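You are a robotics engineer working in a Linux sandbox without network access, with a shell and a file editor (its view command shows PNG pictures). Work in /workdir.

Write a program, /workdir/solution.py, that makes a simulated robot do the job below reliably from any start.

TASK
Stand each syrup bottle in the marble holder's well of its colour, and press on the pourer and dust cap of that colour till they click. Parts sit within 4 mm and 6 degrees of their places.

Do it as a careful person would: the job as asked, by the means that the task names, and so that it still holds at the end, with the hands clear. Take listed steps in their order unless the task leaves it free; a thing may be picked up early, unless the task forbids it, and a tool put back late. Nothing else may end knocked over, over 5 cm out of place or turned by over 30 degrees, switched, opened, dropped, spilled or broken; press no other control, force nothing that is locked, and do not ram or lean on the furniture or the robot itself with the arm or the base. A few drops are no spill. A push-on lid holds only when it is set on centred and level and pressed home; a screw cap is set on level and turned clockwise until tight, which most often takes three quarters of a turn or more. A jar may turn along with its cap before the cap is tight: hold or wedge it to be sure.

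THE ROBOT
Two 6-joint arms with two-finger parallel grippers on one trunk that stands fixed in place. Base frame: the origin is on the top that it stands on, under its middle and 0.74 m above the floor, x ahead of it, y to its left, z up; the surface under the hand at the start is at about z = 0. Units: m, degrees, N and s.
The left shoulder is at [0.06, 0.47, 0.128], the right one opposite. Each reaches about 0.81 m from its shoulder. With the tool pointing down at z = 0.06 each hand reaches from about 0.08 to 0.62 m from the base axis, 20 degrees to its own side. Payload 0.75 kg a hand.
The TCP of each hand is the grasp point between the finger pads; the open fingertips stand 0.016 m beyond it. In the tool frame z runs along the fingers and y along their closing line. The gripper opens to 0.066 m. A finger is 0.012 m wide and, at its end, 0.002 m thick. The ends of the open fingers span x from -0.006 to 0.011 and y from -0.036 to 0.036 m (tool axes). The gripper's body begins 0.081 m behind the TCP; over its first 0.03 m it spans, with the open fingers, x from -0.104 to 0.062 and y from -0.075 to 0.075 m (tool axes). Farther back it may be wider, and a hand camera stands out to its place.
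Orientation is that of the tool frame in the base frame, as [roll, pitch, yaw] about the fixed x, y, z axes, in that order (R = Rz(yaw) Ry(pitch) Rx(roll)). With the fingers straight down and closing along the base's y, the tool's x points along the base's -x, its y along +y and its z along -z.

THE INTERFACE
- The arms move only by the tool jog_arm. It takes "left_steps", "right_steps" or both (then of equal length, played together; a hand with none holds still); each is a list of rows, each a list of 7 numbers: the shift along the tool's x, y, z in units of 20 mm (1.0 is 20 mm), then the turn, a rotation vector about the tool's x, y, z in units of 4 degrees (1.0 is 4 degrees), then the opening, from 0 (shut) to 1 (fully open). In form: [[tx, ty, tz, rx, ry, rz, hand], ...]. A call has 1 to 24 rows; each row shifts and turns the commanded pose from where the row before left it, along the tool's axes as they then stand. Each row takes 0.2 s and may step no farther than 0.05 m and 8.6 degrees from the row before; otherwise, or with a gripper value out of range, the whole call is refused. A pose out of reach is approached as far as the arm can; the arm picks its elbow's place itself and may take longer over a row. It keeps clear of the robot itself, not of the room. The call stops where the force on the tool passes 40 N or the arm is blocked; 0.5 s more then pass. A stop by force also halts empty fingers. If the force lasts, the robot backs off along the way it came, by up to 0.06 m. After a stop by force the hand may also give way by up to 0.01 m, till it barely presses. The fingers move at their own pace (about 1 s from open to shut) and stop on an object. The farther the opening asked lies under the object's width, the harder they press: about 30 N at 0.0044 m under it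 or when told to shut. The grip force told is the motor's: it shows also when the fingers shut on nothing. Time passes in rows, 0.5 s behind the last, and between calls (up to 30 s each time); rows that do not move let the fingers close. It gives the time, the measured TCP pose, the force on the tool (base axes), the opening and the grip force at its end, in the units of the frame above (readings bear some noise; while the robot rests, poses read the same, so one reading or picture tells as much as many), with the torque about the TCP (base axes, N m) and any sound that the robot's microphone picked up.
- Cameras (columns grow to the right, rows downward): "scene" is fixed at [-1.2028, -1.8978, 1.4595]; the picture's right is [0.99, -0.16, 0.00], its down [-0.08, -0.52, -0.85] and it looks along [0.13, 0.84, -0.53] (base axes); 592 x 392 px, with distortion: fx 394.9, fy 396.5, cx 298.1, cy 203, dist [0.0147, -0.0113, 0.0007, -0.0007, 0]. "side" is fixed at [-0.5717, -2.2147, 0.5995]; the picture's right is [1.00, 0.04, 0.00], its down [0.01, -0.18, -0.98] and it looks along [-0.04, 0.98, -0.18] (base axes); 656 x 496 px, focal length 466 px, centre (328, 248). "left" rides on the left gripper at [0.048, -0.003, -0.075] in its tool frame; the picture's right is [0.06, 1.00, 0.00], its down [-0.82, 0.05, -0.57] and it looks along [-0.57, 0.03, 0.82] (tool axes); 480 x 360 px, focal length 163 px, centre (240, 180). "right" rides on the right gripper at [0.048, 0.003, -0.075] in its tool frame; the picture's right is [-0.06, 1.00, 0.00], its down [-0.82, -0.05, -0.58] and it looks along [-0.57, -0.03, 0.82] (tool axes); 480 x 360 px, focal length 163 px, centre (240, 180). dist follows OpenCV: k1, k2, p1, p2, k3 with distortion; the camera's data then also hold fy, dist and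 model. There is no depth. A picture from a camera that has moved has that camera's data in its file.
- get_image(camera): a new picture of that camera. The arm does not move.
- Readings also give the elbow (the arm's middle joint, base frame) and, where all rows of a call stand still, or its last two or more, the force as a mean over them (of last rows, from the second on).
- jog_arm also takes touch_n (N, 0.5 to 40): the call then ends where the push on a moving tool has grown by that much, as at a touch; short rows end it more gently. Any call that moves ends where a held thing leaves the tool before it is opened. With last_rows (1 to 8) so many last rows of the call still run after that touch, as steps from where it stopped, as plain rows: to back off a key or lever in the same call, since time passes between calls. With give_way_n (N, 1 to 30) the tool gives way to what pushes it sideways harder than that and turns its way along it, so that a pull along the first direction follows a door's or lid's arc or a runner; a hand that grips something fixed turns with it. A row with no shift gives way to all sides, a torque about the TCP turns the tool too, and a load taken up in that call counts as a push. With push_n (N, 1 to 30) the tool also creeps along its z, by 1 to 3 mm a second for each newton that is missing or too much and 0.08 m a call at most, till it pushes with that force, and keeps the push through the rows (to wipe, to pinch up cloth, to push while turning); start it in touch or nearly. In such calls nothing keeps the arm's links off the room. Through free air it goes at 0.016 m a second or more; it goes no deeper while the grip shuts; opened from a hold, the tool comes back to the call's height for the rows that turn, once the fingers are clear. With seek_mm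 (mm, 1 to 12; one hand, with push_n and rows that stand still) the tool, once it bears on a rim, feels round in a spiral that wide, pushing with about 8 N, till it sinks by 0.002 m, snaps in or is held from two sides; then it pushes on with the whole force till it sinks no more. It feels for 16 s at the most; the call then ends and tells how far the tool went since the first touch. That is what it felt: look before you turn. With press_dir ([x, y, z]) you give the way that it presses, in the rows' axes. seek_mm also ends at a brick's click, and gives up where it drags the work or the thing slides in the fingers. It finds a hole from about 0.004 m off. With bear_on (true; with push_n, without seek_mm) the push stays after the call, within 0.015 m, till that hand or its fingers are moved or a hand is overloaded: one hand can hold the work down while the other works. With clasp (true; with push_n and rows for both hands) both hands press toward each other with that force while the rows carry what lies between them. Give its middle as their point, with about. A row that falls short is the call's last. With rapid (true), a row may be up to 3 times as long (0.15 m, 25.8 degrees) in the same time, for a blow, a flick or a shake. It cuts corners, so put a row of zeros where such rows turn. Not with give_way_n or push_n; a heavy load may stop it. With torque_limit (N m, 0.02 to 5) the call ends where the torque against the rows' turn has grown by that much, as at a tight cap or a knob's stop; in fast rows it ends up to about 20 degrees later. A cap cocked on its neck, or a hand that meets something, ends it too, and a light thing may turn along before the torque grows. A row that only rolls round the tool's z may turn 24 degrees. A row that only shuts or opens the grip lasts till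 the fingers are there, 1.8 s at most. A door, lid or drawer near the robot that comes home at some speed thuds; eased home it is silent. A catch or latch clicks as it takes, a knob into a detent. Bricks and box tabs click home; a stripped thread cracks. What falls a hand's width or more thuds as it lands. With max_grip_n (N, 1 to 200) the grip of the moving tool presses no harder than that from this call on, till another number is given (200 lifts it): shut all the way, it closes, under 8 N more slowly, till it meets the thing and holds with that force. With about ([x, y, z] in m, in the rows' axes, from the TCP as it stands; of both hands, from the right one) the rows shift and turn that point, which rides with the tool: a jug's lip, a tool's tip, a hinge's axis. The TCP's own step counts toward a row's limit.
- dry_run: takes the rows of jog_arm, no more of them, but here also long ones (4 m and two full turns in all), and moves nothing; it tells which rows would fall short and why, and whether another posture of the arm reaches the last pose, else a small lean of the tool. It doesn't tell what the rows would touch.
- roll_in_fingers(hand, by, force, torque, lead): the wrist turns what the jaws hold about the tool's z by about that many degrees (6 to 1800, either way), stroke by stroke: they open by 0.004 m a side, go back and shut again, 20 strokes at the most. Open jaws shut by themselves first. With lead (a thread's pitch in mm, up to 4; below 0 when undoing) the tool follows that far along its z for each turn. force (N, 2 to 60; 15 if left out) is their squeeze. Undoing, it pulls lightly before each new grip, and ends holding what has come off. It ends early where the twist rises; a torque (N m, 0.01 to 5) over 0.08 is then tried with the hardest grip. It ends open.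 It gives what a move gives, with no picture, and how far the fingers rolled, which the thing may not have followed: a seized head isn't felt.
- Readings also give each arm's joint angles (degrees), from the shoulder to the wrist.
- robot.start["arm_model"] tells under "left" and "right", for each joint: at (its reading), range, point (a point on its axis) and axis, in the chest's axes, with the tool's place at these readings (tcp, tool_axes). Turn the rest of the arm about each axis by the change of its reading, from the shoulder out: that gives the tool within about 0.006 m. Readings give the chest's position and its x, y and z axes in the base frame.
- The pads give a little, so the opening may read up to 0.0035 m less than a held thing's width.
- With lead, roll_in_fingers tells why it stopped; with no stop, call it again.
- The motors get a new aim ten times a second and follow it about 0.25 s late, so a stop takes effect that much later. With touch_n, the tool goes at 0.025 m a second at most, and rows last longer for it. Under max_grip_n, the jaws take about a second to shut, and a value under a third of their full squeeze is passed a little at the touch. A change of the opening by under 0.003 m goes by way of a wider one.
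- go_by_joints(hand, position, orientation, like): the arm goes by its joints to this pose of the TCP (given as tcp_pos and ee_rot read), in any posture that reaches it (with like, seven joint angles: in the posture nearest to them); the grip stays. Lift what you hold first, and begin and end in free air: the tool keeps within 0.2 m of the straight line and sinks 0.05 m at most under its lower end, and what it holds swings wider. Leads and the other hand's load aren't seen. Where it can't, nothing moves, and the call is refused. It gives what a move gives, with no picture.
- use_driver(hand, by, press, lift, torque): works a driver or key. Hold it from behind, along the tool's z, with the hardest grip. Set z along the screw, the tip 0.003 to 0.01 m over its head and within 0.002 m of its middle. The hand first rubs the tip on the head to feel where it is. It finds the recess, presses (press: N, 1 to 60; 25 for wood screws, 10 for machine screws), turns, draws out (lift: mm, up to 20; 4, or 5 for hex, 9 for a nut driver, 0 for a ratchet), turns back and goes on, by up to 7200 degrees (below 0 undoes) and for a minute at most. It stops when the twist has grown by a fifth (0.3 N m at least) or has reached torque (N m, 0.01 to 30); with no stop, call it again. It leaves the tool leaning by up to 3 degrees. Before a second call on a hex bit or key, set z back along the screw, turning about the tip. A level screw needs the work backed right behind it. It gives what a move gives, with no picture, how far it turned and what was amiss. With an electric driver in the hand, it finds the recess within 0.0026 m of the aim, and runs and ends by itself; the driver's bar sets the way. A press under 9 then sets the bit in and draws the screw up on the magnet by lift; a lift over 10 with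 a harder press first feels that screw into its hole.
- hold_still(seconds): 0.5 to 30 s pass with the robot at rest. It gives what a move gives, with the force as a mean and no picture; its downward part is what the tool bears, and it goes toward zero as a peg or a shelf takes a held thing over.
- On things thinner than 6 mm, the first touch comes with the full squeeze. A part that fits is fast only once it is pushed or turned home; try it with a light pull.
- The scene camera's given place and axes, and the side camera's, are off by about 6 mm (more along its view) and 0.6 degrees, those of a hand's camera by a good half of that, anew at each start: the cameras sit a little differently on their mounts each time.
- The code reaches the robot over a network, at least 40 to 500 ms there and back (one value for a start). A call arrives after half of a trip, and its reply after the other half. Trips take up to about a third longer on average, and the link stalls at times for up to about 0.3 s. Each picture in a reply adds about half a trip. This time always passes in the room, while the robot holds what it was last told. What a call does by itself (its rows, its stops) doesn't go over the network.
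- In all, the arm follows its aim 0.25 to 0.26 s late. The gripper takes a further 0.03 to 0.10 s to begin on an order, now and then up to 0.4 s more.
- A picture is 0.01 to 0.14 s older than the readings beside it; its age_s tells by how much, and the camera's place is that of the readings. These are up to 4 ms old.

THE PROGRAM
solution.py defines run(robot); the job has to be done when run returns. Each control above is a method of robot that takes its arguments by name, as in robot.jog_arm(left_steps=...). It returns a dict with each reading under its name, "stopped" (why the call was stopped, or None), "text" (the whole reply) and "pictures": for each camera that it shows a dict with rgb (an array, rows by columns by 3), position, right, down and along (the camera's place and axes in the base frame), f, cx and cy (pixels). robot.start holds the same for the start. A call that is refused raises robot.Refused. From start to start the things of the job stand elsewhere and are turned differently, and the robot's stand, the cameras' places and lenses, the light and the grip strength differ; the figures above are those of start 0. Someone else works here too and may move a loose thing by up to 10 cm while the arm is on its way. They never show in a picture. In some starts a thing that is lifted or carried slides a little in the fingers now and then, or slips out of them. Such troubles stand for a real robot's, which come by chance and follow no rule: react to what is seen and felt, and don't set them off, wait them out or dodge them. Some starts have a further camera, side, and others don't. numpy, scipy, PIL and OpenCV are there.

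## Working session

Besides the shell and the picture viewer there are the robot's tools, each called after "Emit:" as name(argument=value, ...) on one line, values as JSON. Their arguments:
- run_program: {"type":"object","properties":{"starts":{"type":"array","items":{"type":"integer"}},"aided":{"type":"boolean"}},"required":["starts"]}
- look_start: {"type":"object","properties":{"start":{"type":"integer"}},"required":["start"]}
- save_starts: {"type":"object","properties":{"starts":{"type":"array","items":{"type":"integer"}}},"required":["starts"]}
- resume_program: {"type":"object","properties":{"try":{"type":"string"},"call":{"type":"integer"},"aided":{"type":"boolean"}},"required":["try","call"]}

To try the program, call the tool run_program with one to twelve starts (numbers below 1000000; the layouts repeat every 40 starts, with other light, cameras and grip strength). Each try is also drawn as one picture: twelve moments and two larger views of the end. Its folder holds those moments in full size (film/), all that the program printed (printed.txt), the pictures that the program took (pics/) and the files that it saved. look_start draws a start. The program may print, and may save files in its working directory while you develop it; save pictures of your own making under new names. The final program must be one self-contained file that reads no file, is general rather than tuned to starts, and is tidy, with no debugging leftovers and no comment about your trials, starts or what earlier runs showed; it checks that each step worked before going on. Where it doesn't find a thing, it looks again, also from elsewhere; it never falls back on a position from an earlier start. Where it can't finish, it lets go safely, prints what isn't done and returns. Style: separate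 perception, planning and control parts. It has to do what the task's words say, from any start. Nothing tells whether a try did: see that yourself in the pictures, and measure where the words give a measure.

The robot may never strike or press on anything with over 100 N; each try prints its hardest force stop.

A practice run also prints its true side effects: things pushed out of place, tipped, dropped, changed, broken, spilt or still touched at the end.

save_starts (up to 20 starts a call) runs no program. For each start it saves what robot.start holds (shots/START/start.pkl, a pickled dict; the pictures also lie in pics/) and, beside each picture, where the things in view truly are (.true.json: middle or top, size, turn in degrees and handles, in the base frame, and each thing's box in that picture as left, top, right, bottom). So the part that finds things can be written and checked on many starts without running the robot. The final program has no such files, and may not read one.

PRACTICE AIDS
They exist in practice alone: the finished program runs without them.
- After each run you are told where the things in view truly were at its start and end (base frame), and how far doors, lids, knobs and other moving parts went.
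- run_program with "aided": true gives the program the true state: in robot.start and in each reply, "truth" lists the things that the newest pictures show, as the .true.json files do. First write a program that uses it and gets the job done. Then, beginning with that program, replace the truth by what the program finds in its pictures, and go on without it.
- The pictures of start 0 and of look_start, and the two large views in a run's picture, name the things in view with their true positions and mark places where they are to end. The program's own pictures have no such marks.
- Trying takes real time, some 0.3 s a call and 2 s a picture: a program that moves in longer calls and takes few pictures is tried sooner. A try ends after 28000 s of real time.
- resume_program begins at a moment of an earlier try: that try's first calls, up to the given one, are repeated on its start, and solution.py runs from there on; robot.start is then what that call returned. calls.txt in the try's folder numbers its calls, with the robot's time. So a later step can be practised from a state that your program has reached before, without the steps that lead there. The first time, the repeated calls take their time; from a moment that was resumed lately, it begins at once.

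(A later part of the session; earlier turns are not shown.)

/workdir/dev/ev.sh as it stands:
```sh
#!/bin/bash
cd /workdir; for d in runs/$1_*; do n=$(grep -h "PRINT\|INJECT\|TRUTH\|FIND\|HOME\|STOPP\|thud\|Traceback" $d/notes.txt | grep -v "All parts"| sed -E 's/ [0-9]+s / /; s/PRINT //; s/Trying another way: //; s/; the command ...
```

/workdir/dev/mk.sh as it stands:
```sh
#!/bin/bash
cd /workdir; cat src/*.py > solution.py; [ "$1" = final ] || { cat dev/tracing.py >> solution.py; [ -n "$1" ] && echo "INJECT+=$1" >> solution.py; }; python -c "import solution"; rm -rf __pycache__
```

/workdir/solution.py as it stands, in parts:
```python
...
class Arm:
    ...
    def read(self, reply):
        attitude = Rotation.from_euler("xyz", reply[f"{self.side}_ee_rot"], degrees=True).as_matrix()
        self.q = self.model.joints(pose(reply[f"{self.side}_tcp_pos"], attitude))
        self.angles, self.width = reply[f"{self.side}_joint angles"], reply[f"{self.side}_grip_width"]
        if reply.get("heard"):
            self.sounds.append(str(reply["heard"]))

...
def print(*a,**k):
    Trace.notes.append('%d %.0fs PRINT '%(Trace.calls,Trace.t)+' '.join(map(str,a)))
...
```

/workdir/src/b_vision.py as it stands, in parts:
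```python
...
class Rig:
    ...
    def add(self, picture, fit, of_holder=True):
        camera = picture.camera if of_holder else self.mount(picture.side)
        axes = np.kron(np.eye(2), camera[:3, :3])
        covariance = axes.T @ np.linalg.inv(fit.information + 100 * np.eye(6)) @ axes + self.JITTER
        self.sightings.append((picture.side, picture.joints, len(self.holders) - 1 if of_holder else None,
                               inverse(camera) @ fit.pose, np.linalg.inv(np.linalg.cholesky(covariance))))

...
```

View /tmp/a.png

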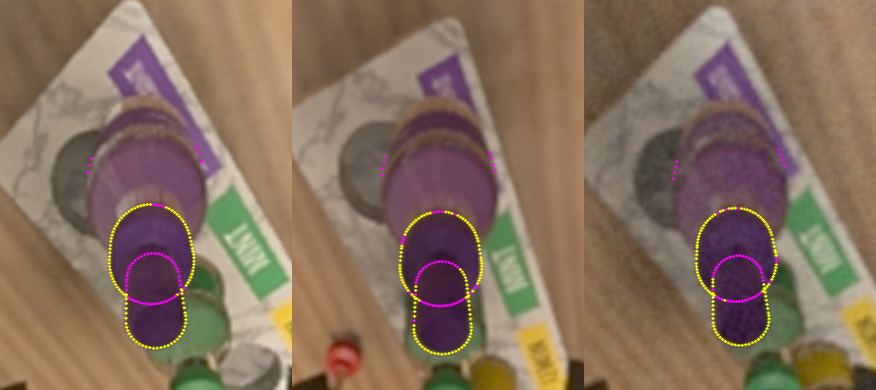

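Emit:
run_program(starts=[59,73,41,43,55,60], aided=true)

```text
start 59: the program ran to its end; ended at 1199 s after 643 calls; force stops 0; side effects: none; picture: runs/024_start59/film.png
truly, at the start (base frame, m): marble bottle holder middle [0.237, 0.054, 0.021], turned 143.0 degrees; blood orange syrup bottle middle [0.304, 0.311, 0.063], turned 15.0 degrees; lemon syrup bottle middle [0.191, 0.413, 0.063], turned -26.0 degrees; mint syrup bottle middle [0.302, 0.492, 0.063], turned 88.0 degrees; blackcurrant syrup bottle middle [0.168, 0.32, 0.063], turned 115.0 degrees; red pourer middle [0.293, -0.441, 0.031], turned 98.0 degrees; yellow pourer middle [0.462, -0.168, 0.031], turned -84.0 degrees; green pourer middle [0.389, -0.369, 0.031], turned -49.0 degrees; syrup leaflet middle [0.533, 0.169, 0.133], turned -84.0 degrees; pourer stand middle [0.218, -0.236, 0.013], turned -80.0 degrees
truly, at the end (base frame, m): marble bottle holder middle [0.237, 0.054, 0.021], turned 143.0 degrees; blood orange syrup bottle middle [0.32, -0.024, 0.077], turned -22.0 degrees; lemon syrup bottle middle [0.261, 0.021, 0.077], turned 142.0 degrees; mint syrup bottle middle [0.2, 0.068, 0.077], turned 74.0 degrees; blackcurrant syrup bottle middle [0.138, 0.115, 0.077], turned -34.0 degrees; red pourer middle [0.32, -0.024, 0.154], turned 146.0 degrees; red dust cap middle [0.32, -0.024, 0.177], turned 4.0 degrees; yellow pourer middle [0.261, 0.021, 0.154], turned -60.0 degrees; yellow dust cap middle [0.261, 0.021, 0.177], turned 29.0 degrees; green pourer middle [0.2, 0.068, 0.154], turned 10.0 degrees; green dust cap middle [0.2, 0.068, 0.177], turned -82.0 degrees; purple pourer middle [0.138, 0.115, 0.154], turned -131.0 degrees; purple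 dust cap middle [0.138, 0.115, 0.177], turned 65.0 degrees; pourer stand middle [0.218, -0.236, 0.013], turned -80.0 degrees; syrup leaflet middle [0.533, 0.169, 0.133], turned -84.0 degrees
4 remarks; All parts are in their places. calls 643 t 1199 cpu 72

start 73: the program ran to its end; ended at 1364 s after 723 calls; force stops 0; side effects: none; picture: runs/024_start73/film.png
truly, at the start (base frame, m): marble bottle holder middle [0.317, 0.082, 0.021], turned -87.0 degrees; blood orange syrup bottle middle [0.34, 0.34, 0.063], turned 131.0 degrees; lemon syrup bottle middle [0.157, 0.085, 0.063], turned 169.0 degrees; mint syrup bottle middle [0.16, 0.217, 0.063], turned -126.0 degrees; blackcurrant syrup bottle middle [0.188, 0.414, 0.063], turned -105.0 degrees; red pourer middle [0.199, 0.006, 0.031], turned 125.0 degrees; red dust cap middle [0.346, -0.163, 0.04], turned 78.0 degrees; yellow pourer middle [0.454, -0.26, 0.031], turned -171.0 degrees; yellow dust cap middle [0.335, -0.32, 0.04], turned -32.0 degrees; green pourer middle [0.441, -0.001, 0.031], turned 107.0 degrees; green dust cap middle [0.284, -0.238, 0.04], turned -170.0 degrees; purple pourer middle [0.139, -0.035, 0.031], turned 140.0 degrees; purple dust cap middle [0.308, -0.197, 0.04], turned -23.0 degrees; pourer stand middle [0.299, -0.266, 0.013], turned -88.0 degrees; syrup leaflet middle [0.605, 0.067, 0.133], turned -83.0 degrees
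truly, at the end (base frame, m): marble bottle holder middle [0.317, 0.082, 0.021], turned -87.0 degrees; blood orange syrup bottle middle [0.321, 0.196, 0.077], turned 24.0 degrees; lemon syrup bottle middle [0.325, 0.121, 0.077], turned 10.0 degrees; mint syrup bottle middle [0.329, 0.044, 0.077], turned -118.0 degrees; blackcurrant syrup bottle middle [0.333, -0.031, 0.077], turned 96.0 degrees; red pourer middle [0.321, 0.196, 0.154], turned -144.0 degrees; red dust cap middle [0.321, 0.196, 0.177], turned 132.0 degrees; yellow pourer middle [0.325, 0.121, 0.154], turned -24.0 degrees; yellow dust cap middle [0.325, 0.121, 0.177], turned -83.0 degrees; green pourer middle [0.329, 0.044, 0.154], turned 131.0 degrees; green dust cap middle [0.329, 0.044, 0.177], turned -176.0 degrees; purple pourer middle [0.333, -0.031, 0.154], turned 115.0 degrees; purple dust cap middle [0.333, -0.031, 0.177], turned -9.0 degrees; pourer stand middle [0.299, -0.266, 0.013], turned -88.0 degrees
5 remarks; All parts are in their places. calls 723 t 1363 cpu 84

start 41: the program ran to its end; ended at 1172 s after 595 calls; force stops 0; side effects: none; picture: runs/024_start41/film.png
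truly, at the start (base frame, m): marble bottle holder middle [0.314, 0.033, 0.021], turned -85.0 degrees; blood orange syrup bottle middle [0.335, 0.254, 0.063], turned 56.0 degrees; lemon syrup bottle middle [0.132, 0.09, 0.063], turned -8.0 degrees; mint syrup bottle middle [0.234, 0.251, 0.063], turned -94.0 degrees; blackcurrant syrup bottle middle [0.14, 0.264, 0.063], turned 136.0 degrees; red pourer middle [0.439, 0.117, 0.031], turned 42.0 degrees; red dust cap middle [0.285, -0.318, 0.04], turned 88.0 degrees; yellow pourer middle [0.078, -0.058, 0.031], turned 82.0 degrees; yellow dust cap middle [0.361, -0.185, 0.04], turned 9.0 degrees; green pourer middle [0.171, -0.279, 0.031], turned 167.0 degrees; green dust cap middle [0.287, -0.26, 0.04], turned 88.0 degrees; purple pourer middle [0.444, -0.236, 0.031], turned -5.0 degrees; purple dust cap middle [0.275, -0.348, 0.04], turned 146.0 degrees; pourer stand middle [0.316, -0.29, 0.013], turned -92.0 degrees; syrup leaflet middle [0.6, 0.118, 0.133], turned -92.0 degrees
truly, at the end (base frame, m): marble bottle holder middle [0.314, 0.033, 0.021], turned -85.0 degrees; blood orange syrup bottle middle [0.316, 0.15, 0.077], turned -35.0 degrees; lemon syrup bottle middle [0.322, 0.073, 0.077], turned 85.0 degrees; mint syrup bottle middle [0.329, -0.004, 0.077], turned -101.0 degrees; blackcurrant syrup bottle middle [0.334, -0.078, 0.077], turned 88.0 degrees; red pourer middle [0.316, 0.15, 0.154], turned -30.0 degrees; red dust cap middle [0.316, 0.15, 0.177], turned 151.0 degrees; yellow pourer middle [0.322, 0.073, 0.154], turned -12.0 degrees; yellow dust cap middle [0.322, 0.073, 0.177], turned -6.0 degrees; green pourer middle [0.329, -0.004, 0.154], turned 95.0 degrees; green dust cap middle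 [0.329, -0.004, 0.177], turned 86.0 degrees; purple pourer middle [0.334, -0.078, 0.154], turned 8.0 degrees; purple dust cap middle [0.334, -0.078, 0.177], turned 133.0 degrees; pourer stand middle [0.316, -0.29, 0.013], turned -92.0 degrees
3 remarks; All parts are in their places. calls 595 t 1172 cpu 78

start 43: the program ran to its end; ended at 1197 s after 675 calls; force stops 0; side effects: none; picture: runs/024_start43/film.png
truly, at the start (base frame, m): marble bottle holder middle [0.289, 0.063, 0.021], turned -91.0 degrees; blood orange syrup bottle middle [0.273, 0.464, 0.063], turned -33.0 degrees; lemon syrup bottle middle [0.132, 0.156, 0.063], turned 116.0 degrees; mint syrup bottle middle [0.487, 0.33, 0.063], turned 144.0 degrees; blackcurrant syrup bottle middle [0.24, 0.333, 0.063], turned -9.0 degrees; red pourer middle [0.361, -0.483, 0.031], turned -69.0 degrees; red dust cap middle [0.289, -0.301, 0.04], turned 90.0 degrees; yellow pourer middle [0.133, -0.205, 0.031], turned -130.0 degrees; yellow dust cap middle [0.327, -0.264, 0.04], turned 22.0 degrees; green pourer middle [0.411, 0.026, 0.031], turned 173.0 degrees; green dust cap middle [0.294, -0.177, 0.04], turned 120.0 degrees; purple pourer middle [0.499, -0.383, 0.031], turned 107.0 degrees; purple dust cap middle [0.289, -0.359, 0.04], turned 90.0 degrees; pourer stand middle [0.319, -0.272, 0.013], turned -90.0 degrees; syrup leaflet middle [0.578, -0.085, 0.133], turned -92.0 degrees
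truly, at the end (base frame, m): marble bottle holder middle [0.289, 0.063, 0.021], turned -91.0 degrees; blood orange syrup bottle middle [0.302, 0.179, 0.077], turned 155.0 degrees; lemon syrup bottle middle [0.3, 0.1, 0.077], turned -153.0 degrees; mint syrup bottle middle [0.301, 0.024, 0.077], turned 95.0 degrees; blackcurrant syrup bottle middle [0.298, -0.052, 0.077], turned -83.0 degrees; red pourer middle [0.302, 0.179, 0.154], turned -22.0 degrees; red dust cap middle [0.302, 0.179, 0.177], turned 156.0 degrees; yellow pourer middle [0.3, 0.1, 0.154], turned -69.0 degrees; yellow dust cap middle [0.3, 0.1, 0.177], turned -51.0 degrees; green pourer middle [0.301, 0.024, 0.154], turned 150.0 degrees; green dust cap middle [0.301, 0.024, 0.177], turned 108.0 degrees; purple pourer middle [0.298, -0.052, 0.154], turned 142.0 degrees; purple dust cap middle [0.298, -0.052, 0.177], turned 126.0 degrees; pourer stand middle [0.319, -0.272, 0.013], turned -90.0 degrees
2 remarks; All parts are in their places. calls 675 t 1197 cpu 79

start 55: the program ran to its end; ended at 1370 s after 634 calls; force stops 0; side effects: none; picture: runs/024_start55/film.png
truly, at the start (base frame, m): marble bottle holder middle [0.26, -0.026, 0.021], turned 20.0 degrees; blood orange syrup bottle middle [0.347, 0.213, 0.063], turned -148.0 degrees; lemon syrup bottle middle [0.243, 0.384, 0.063], turned -52.0 degrees; mint syrup bottle middle [0.158, 0.189, 0.063], turned -69.0 degrees; blackcurrant syrup bottle middle [0.371, 0.309, 0.063], turned 76.0 degrees; red pourer middle [0.475, -0.332, 0.031], turned 29.0 degrees; red dust cap middle [0.296, -0.391, 0.04], turned -126.0 degrees; yellow pourer middle [0.477, -0.196, 0.031], turned 86.0 degrees; yellow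 dust cap middle [0.276, -0.252, 0.04], turned 93.0 degrees; green pourer middle [0.12, -0.303, 0.031], turned -42.0 degrees; green dust cap middle [0.279, -0.31, 0.04], turned 93.0 degrees; purple pourer middle [0.419, -0.165, 0.031], turned -85.0 degrees; purple dust cap middle [0.303, -0.352, 0.04], turned 76.0 degrees; pourer stand middle [0.311, -0.337, 0.013], turned -87.0 degrees
truly, at the end (base frame, m): marble bottle holder middle [0.26, -0.026, 0.021], turned 20.0 degrees; blood orange syrup bottle middle [0.15, -0.055, 0.077], turned 178.0 degrees; lemon syrup bottle middle [0.219, -0.029, 0.077], turned -157.0 degrees; mint syrup bottle middle [0.292, -0.003, 0.077], turned -13.0 degrees; blackcurrant syrup bottle middle [0.362, 0.021, 0.077], turned 51.0 degrees; red pourer middle [0.15, -0.055, 0.154], turned 74.0 degrees; yellow pourer middle [0.219, -0.029, 0.154], turned 62.0 degrees; green pourer middle [0.292, -0.003, 0.154], turned 78.0 degrees; pourer stand middle [0.311, -0.337, 0.013], turned -87.0 degrees
3 remarks; All parts are in their places. calls 634 t 1369 cpu 71

start 60: the program ran to its end; ended at 1087 s after 593 calls; force stops 0; side effects: none; picture: runs/024_start60/film.png
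truly, at the start (base frame, m): marble bottle holder middle [0.269, 0.052, 0.021], turned -50.0 degrees; blood orange syrup bottle middle [0.471, 0.233, 0.063], turned 112.0 degrees; lemon syrup bottle middle [0.114, 0.26, 0.063], turned -127.0 degrees; mint syrup bottle middle [0.368, 0.349, 0.063], turned -4.0 degrees; blackcurrant syrup bottle middle [0.227, 0.412, 0.063], turned 42.0 degrees; red pourer middle [0.277, -0.069, 0.013], turned -175.0 degrees; red dust cap middle [0.288, -0.294, 0.04], turned 90.0 degrees; yellow pourer middle [0.209, -0.162, 0.031], turned -150.0 degrees; yellow dust cap middle [0.308, -0.225, 0.04], turned -179.0 degrees; green pourer middle [0.254, -0.43, 0.031], turned -34.0 degrees; green dust cap middle [0.271, -0.251, 0.04], turned -57.0 degrees; purple pourer middle [0.448, -0.205, 0.031], turned -178.0 degrees; purple dust cap middle [0.276, -0.334, 0.04], turned -53.0 degrees; pourer stand middle [0.318, -0.265, 0.013], turned -90.0 degrees; syrup leaflet middle [0.586, -0.065, 0.133], turned -92.0 degrees
truly, at the end (base frame, m): marble bottle holder middle [0.269, 0.052, 0.021], turned -50.0 degrees; blood orange syrup bottle middle [0.567, 0.158, 0.024], turned 76.0 degrees; lemon syrup bottle middle [0.253, 0.087, 0.077], turned 156.0 degrees; mint syrup bottle middle [0.302, 0.03, 0.077], turned -55.0 degrees; blackcurrant syrup bottle middle [0.348, -0.029, 0.077], turned -69.0 degrees; red pourer middle [0.277, -0.069, 0.013], turned -175.0 degrees; red dust cap middle [0.288, -0.294, 0.04], turned 90.0 degrees; yellow pourer middle [0.253, 0.087, 0.154], turned -127.0 degrees; green pourer middle [0.302, 0.03, 0.154], turned -108.0 degrees; green dust cap middle [0.302, 0.03, 0.177], turned 2.0 degrees; purple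 pourer middle [0.348, -0.029, 0.154], turned -132.0 degrees; pourer stand middle [0.318, -0.265, 0.013], turned -90.0 degrees
2 remarks; Not done: red bottle, red pourer, red dust cap. calls 593 t 1087 cpu 64
```

```bash
cd /workdir && dev/ev.sh 024 130 | grep -v "TRUTH moved\|thud" | awk '/^#/{n=0} n++<20'; grep -h -B1 -A8 "bottle.* L$" runs/024_*/notes.txt | grep "take\|released" | cut -c1-100
```

```text
# runs/024_start41
80 INJECTED drop
81 the red bottle has left the fingers.
90 FIND 3 rb:e(0,-1,-2)
106 INJECTED drop
107 the yellow bottle has left the fingers.
116 FIND 3 yb:e(1,-1,-0)
287 The red pourer did not go in.
388 INJECTED unseat
392 HOME? purple dust cap 1 False
399 HOME? purple dust cap 3 False
430 HOME? purple dust cap 17 False
430 HOME? purple bottle 17 False
430 FIND 17 pb:e(1,-1,-1)
459 HOME? purple bottle 1 False
# runs/024_start43
84 INJECTED drop
87 the red bottle has left the fingers.
96 FIND 3 rb:e(3,-1,-3)
115 INJECTED drop
116 the yellow bottle has left the fingers.
125 FIND 3 yb:e(-0,0,-2)
456 INJECTED unseat
460 HOME? purple dust cap 1 False
467 HOME? purple dust cap 3 False
498 HOME? purple dust cap 17 False
498 HOME? purple bottle 17 False
498 FIND 17 pb:e(-2,-0,1)
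# runs/024_start55
82 INJECTED drop
83 the green bottle has left the fingers.
92 FIND 3 gb:e(-1,-0,-0)
114 INJECTED drop
118 the yellow bottle has left the fingers.
127 FIND 3 yb:NONE
158 FIND 14 yb:e(-0,0,0)
438 INJECTED unseat
442 HOME? yellow dust cap 1 False
450 HOME? yellow dust cap 3 False
481 HOME? yellow dust cap 17 False
481 HOME? yellow bottle 17 False
481 FIND 17 yb:e(1,-1,-0)
509 HOME? yellow bottle 1 False
608 The purple dust cap did not go in.
# runs/024_start59
81 INJECTED drop
85 the green bottle has left the fingers.
94 FIND 3 gb:e(-5,-1,-0)
117 INJECTED drop
118 the purple bottle has left the fingers.
127 FIND 3 pb:e(-1,-1,-2)
368 the right arm cannot reach that far.
374 the right arm cannot reach that far.
470 INJECTED unseat
474 HOME? red dust cap 1 False
481 HOME? red dust cap 3 False
512 HOME? red dust cap 17 False
512 HOME? red bottle 17 False
512 FIND 17 rb:e(-0,0,-1)
# runs/024_start60
82 INJECTED drop
83 the yellow bottle has left the fingers.
92 FIND 3 yb:e(-1,-1,-1)L
109 INJECTED drop
110 the red bottle has left the fingers.
119 FIND 3 rb:e(-4,3,3)L
346 INJECTED unseat
350 HOME? purple dust cap 1 False
357 HOME? purple dust cap 3 False
388 HOME? purple dust cap 17 False
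388 HOME? purple bottle 17 False
388 FIND 17 pb:e(0,-1,-1)
418 HOME? purple bottle 1 False
518 FIND 14
555 FIND 14
592 FIND 14
593 Not done: red bottle, red pourer, red dust cap.
# runs/024_start73
82 INJECTED drop
83 the red bottle has left the fingers.
92 FIND 3 rb:e(2,-0,-0)
109 INJECTED drop
110 the yellow bottle has left the fingers.
119 FIND 3 yb:e(-1,0,2)L
255 FIND 3 yb:e(-1,-0,-2)
478 INJECTED unseat
482 HOME? purple dust cap 1 False
489 HOME? purple dust cap 3 False
520 HOME? purple dust cap 17 False
520 HOME? purple bottle 17 False
520 FIND 17 pb:e(-1,0,-0)
552 HOME? purple bottle 1 False
586 The green dust cap did not go in.
608 the yellow dust cap is not as it was last seen.
637 The yellow dust cap did not go in.
176 360s  released TRUE(0,-1,0) tilt 0
176 360s == take yellow bottle left at (248,388,30) slope 16 cost 7 L
196 396s  released e(8,1,-3)T0
227 451s  released TRUE(1,1,0) tilt 0
227 451s == take yellow bottle left at (231,107,32) slope 18 cost 16 L
```

```bash
cd /workdir && dev/mk.sh final && awk 'length>120{print FILENAME":"FNR": "length}' src/*.py | tr '\n' ' '; echo; python - <<'E'
import ast,re,collections
s=open('solution.py').read();t=ast.parse(s)
words=collections.Counter(re.findall(r'[A-Za-z_]\w*',s))
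names=set()
for n in ast.walk(t):
    if isinstance(n,(ast.FunctionDef,ast.ClassDef)):names.add(n.name)
    if isinstance(n,ast.Name) and isinstance(n.ctx,ast.Store):names.add(n.id)
    if isinstance(n,ast.Attribute) and isinstance(n.ctx,ast.Store):names.add(n.attr)
    if isinstance(n,ast.alias):names.add(n.asname or n.name)
print('once:',[n for n in names if words[n]<2])
for f in ast.walk(t):
    if isinstance(f,ast.FunctionDef):
        loads={n.id for n in ast.walk(f) if isinstance(n,ast.Name) and isinstance(n.ctx,ast.Load)}
        st={n.id for n in ast.walk(f) if isinstance(n,ast.Name) and isinstance(n.ctx,ast.Store)}|{a.arg for a in f.args.args}
        u=st-loads-{'_','self'}
        if u:print(f.name,u)
E
sed -n '1,/^class Edge/p' src/b_vision.py
```

```text
src/b_vision.py:229: 124 src/b_vision.py:340: 124 src/c_parts.py:59: 122 src/d_scene.py:126: 124 src/d_scene.py:173: 124 src/d_scene.py:175: 124 src/d_scene.py:179: 125 src/d_scene.py:190: 121 src/d_scene.py:220: 121 src/d_scene.py:241: 129 src/e_plan.py:12: 126 src/e_plan.py:117: 122 src/e_plan.py:124: 126 src/e_plan.py:127: 128 src/e_plan.py:141: 123 src/e_plan.py:235: 137 src/g_job.py:111: 124 src/g_job.py:170: 123 src/g_job.py:360: 124 
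once: ['project', 'wrap', '__str__', 'jacobian']
route {'high'}


# ======================================================================================
# PERCEPTION: pictures, outlines and their fit to the edges in a picture
# ======================================================================================

WOOD_CHROMA = np.array([0.35, -0.47])
BRIGHTNESS = np.array([0.3, 0.5, 0.2])
BLUENESS = np.array([-0.4, 0.0, 1.0])
TINT = {"red": np.array([0.75, -0.9, 0.15]), "yellow": np.array([0.0, 0.6, -0.95]),
        "green": np.array([-0.7, 0.95, -0.2]), "purple": np.array([0.1, -0.85, 0.9])}
HUE = {"red": np.array([0.8, -1.0, -0.05]), "yellow": np.array([0.3, 0.65, -1.6]),
       "green": np.array([-0.55, 0.95, -0.25]), "purple": np.array([0.25, -1.05, 1.05])}
HUE_RANGE = (0.15, 0.33)  # a colour's direction times HUE: below this it lacks the hue, above this it has it
LABEL_EDGE = {"red": np.array([0.2, -0.6, -0.4]), "yellow": np.array([0.35, 0.25, -1.0]),
              "green": np.array([-1.0, 0.3, -0.1]), "purple": np.array([-0.2, -0.9, 0.3])}

# One finger's hull and its two sharp edges; y counts outward from the gripping face.
FINGER_HULLS = (
    np.array([[0.009, 0.0, 0.016], [-0.002, 0.0, 0.016], [0.009, 0.001, 0.016], [0.020, 0.002, -0.038],
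              [-0.021, 0.004, -0.048], [0.020, 0.022, -0.038], [-0.021, 0.022, -0.048]]),
    np.array([[x, y, z] for y in (0.004, 0.026)
              for x, z in ((0.021, -0.036), (0.029, -0.052), (0.027, -0.065), (-0.02, -0.05), (-0.02, -0.075))]))
FINGER_EDGES = np.array([[[0.00936, 0.00049, 0.016], [0.01797, 0.01719, -0.025]],
                         [[-0.00108, 0.00021, 0.016], [-0.01437, 0.00349, -0.025]]])


class Picture:
    """A hand camera's picture, with the joint readings and the opening that it was taken at."""

    def __init__(self, data, side, joints, opening, rig):
        self.rgb = np.asarray(data["rgb"])
        self.focal = data["f"]
        self.centre = np.array([data["cx"], data["cy"]]) - 0.5
        self.side, self.joints, self.opening, self.rig = side, joints, opening, rig
        self.held = None  # the shape in the hand and its pose in the tool frame

    @staticmethod
    def brightest(pictures):
        """A blend of one camera's pictures in which only what rides with the camera stays dark."""
        first = pictures[0]
        rgb = np.percentile([picture.rgb for picture in pictures], 85, axis=0).astype(np.uint8)
        data = {"rgb": rgb, "f": first.focal, "cx": first.centre[0] + 0.5, "cy": first.centre[1] + 0.5}
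        return Picture(data, first.side, first.joints, first.opening, first.rig)

    @property
    def tool(self):
        return self.rig.tool(self.side, self.joints)

    @property
    def camera(self):
        return self.tool @ self.rig.mount(self.side)

    def pixels(self, seen):
        """Pixels of points that are given in the camera's frame."""
        return self.focal * seen[..., :2] / np.maximum(seen[..., 2:], 1e-3) + self.centre

    def project(self, points):
        return self.pixels(carry(inverse(self.camera), points))

    def on_plane(self, pixels, height):
        """Where the rays through pixels meet a level plane."""
        camera = self.camera
        flat = (np.asarray(pixels, float) - self.centre) / self.focal
        ray = np.concatenate([flat, np.ones_like(flat[..., :1])], axis=-1) @ camera[:3, :3].T
        return camera[:3, 3] + ray * (height - camera[2, 3]) / np.minimum(ray[..., 2:], -1e-3)

    @staticmethod
    def sample(image, pixels, outside=0, blend=cv2.INTER_NEAREST):
        grid = np.clip(np.asarray(pixels, np.float32), -1e4, 1e4)
        flat = grid if grid.ndim == 3 else grid.reshape(-1, 1, 2)
        if flat.size == 0:
            return np.zeros(grid.shape[:-1] + image.shape[2:], image.dtype)
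        values = cv2.remap(image, flat, None, blend, borderValue=(outside,) * 3)
        return values.reshape(grid.shape[:-1] + image.shape[2:])

    def paint(self, mask, seen, value=1):
        """Fill in the convex outline of points that are given in the camera's frame."""
        seen = seen[seen[:, 2] > 0.004]
        if len(seen) > 2:
            corners = np.round(np.clip(self.pixels(seen), -4000, 4000) * 16).astype(np.int32)
            cv2.fillConvexPoly(mask, cv2.convexHull(corners), value, shift=4)

    def paint_shape(self, mask, shape, at):
        relative = inverse(self.camera) @ at
        for solid in shape.solids:
            self.paint(mask, carry(relative, rings(solid)))

    def blank(self):
        return np.zeros(self.rgb.shape[:2], np.uint8)

    def fingers(self):
        """A mask of what the fingers hide."""
        mask, to_camera = self.blank(), inverse(self.rig.mount(self.side))
        for hull, way in itertools.product(FINGER_HULLS, (-1, 1)):
            self.paint(mask, carry(to_camera, (hull + [0, self.opening / 2, 0]) * [1, way, 1]))
        return mask

    def hand(self):
        """A mask of what the fingers and the thing in them hide."""
        mask = self.fingers()
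        if self.held:
            shape, grip = self.held
            self.paint_shape(mask, shape, self.tool @ grip)
        return mask

    @cached_property
    def floats(self):
        return self.rgb.astype(np.float32)

    @cached_property
    def classes(self):
        """A byte for each pixel: see CLASS."""
        smooth = cv2.GaussianBlur(self.floats, (0, 0), 0.7) + 4
        a, b = np.log(smooth[..., 0] / smooth[..., 1]), np.log(smooth[..., 2] / smooth[..., 1])
        level = smooth.max(axis=2)
        wood = (level > 60) & (abs(a - WOOD_CHROMA[0]) < 0.14) & (abs(b - WOOD_CHROMA[1]) < 0.22)
        cast = (np.median(a[wood]), np.median(b[wood])) if wood.sum() > 3000 else WOOD_CHROMA
        a, b = a - cast[0], b - cast[1]
        bright = np.median(level[wood]) if wood.sum() > 3000 else 130.0
        off = 0.88 * a + 0.47 * b  # wood and all greys lie along a line; this is the distance from it
        grey = (abs(off) < 0.17) & (b > 0.17)
        out = np.zeros(level.shape, np.uint8)
        out[(abs(off) < 0.12) & (b < 0.17) & (b > -0.42)] = CLASS["wood"]
        out[grey & (level > 0.75 * bright)] = CLASS["white"]
        out[grey & (level <= 0.75 * bright) | (level < 0.3 * bright)] = CLASS["dark"]
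        clear = off * np.minimum(1, level / 45)
        out[(clear > 0.24) & (b < 0.42) & (a > 0.2)] = CLASS["red"]
        out[(clear > 0.17) & (b >= 0.42)] = CLASS["purple"]
        out[(clear < -0.2) & (a < -0.3)] = CLASS["green"]
        out[(level > 40) & (a >= -0.3) & ((off < -0.085) & (b < -0.08) | (b < -0.5) & (a < 0.3))] = CLASS["yellow"]
        return out

    def blobs(self, colour, least, hidden=0):
        """The pixels of each patch of a colour."""
        patches = cv2.morphologyEx(((self.classes == CLASS[colour]) & (hidden == 0)).astype(np.uint8),
                                   cv2.MORPH_CLOSE, np.ones((3, 3)))
        count, labels, stats, _ = cv2.connectedComponentsWithStats(patches)
        largest = sorted(range(1, count), key=lambda i: -stats[i, cv2.CC_STAT_AREA])[:12]
        return [np.argwhere(labels == i)[:, ::-1] for i in largest if stats[i, cv2.CC_STAT_AREA] >= least]


CLASS = {name: i + 1 for i, name in enumerate(COLOURS + ("wood", "white", "dark"))}


FALLING, TINTED, PLAIN = range(3)


@dataclass
class Edge:
```

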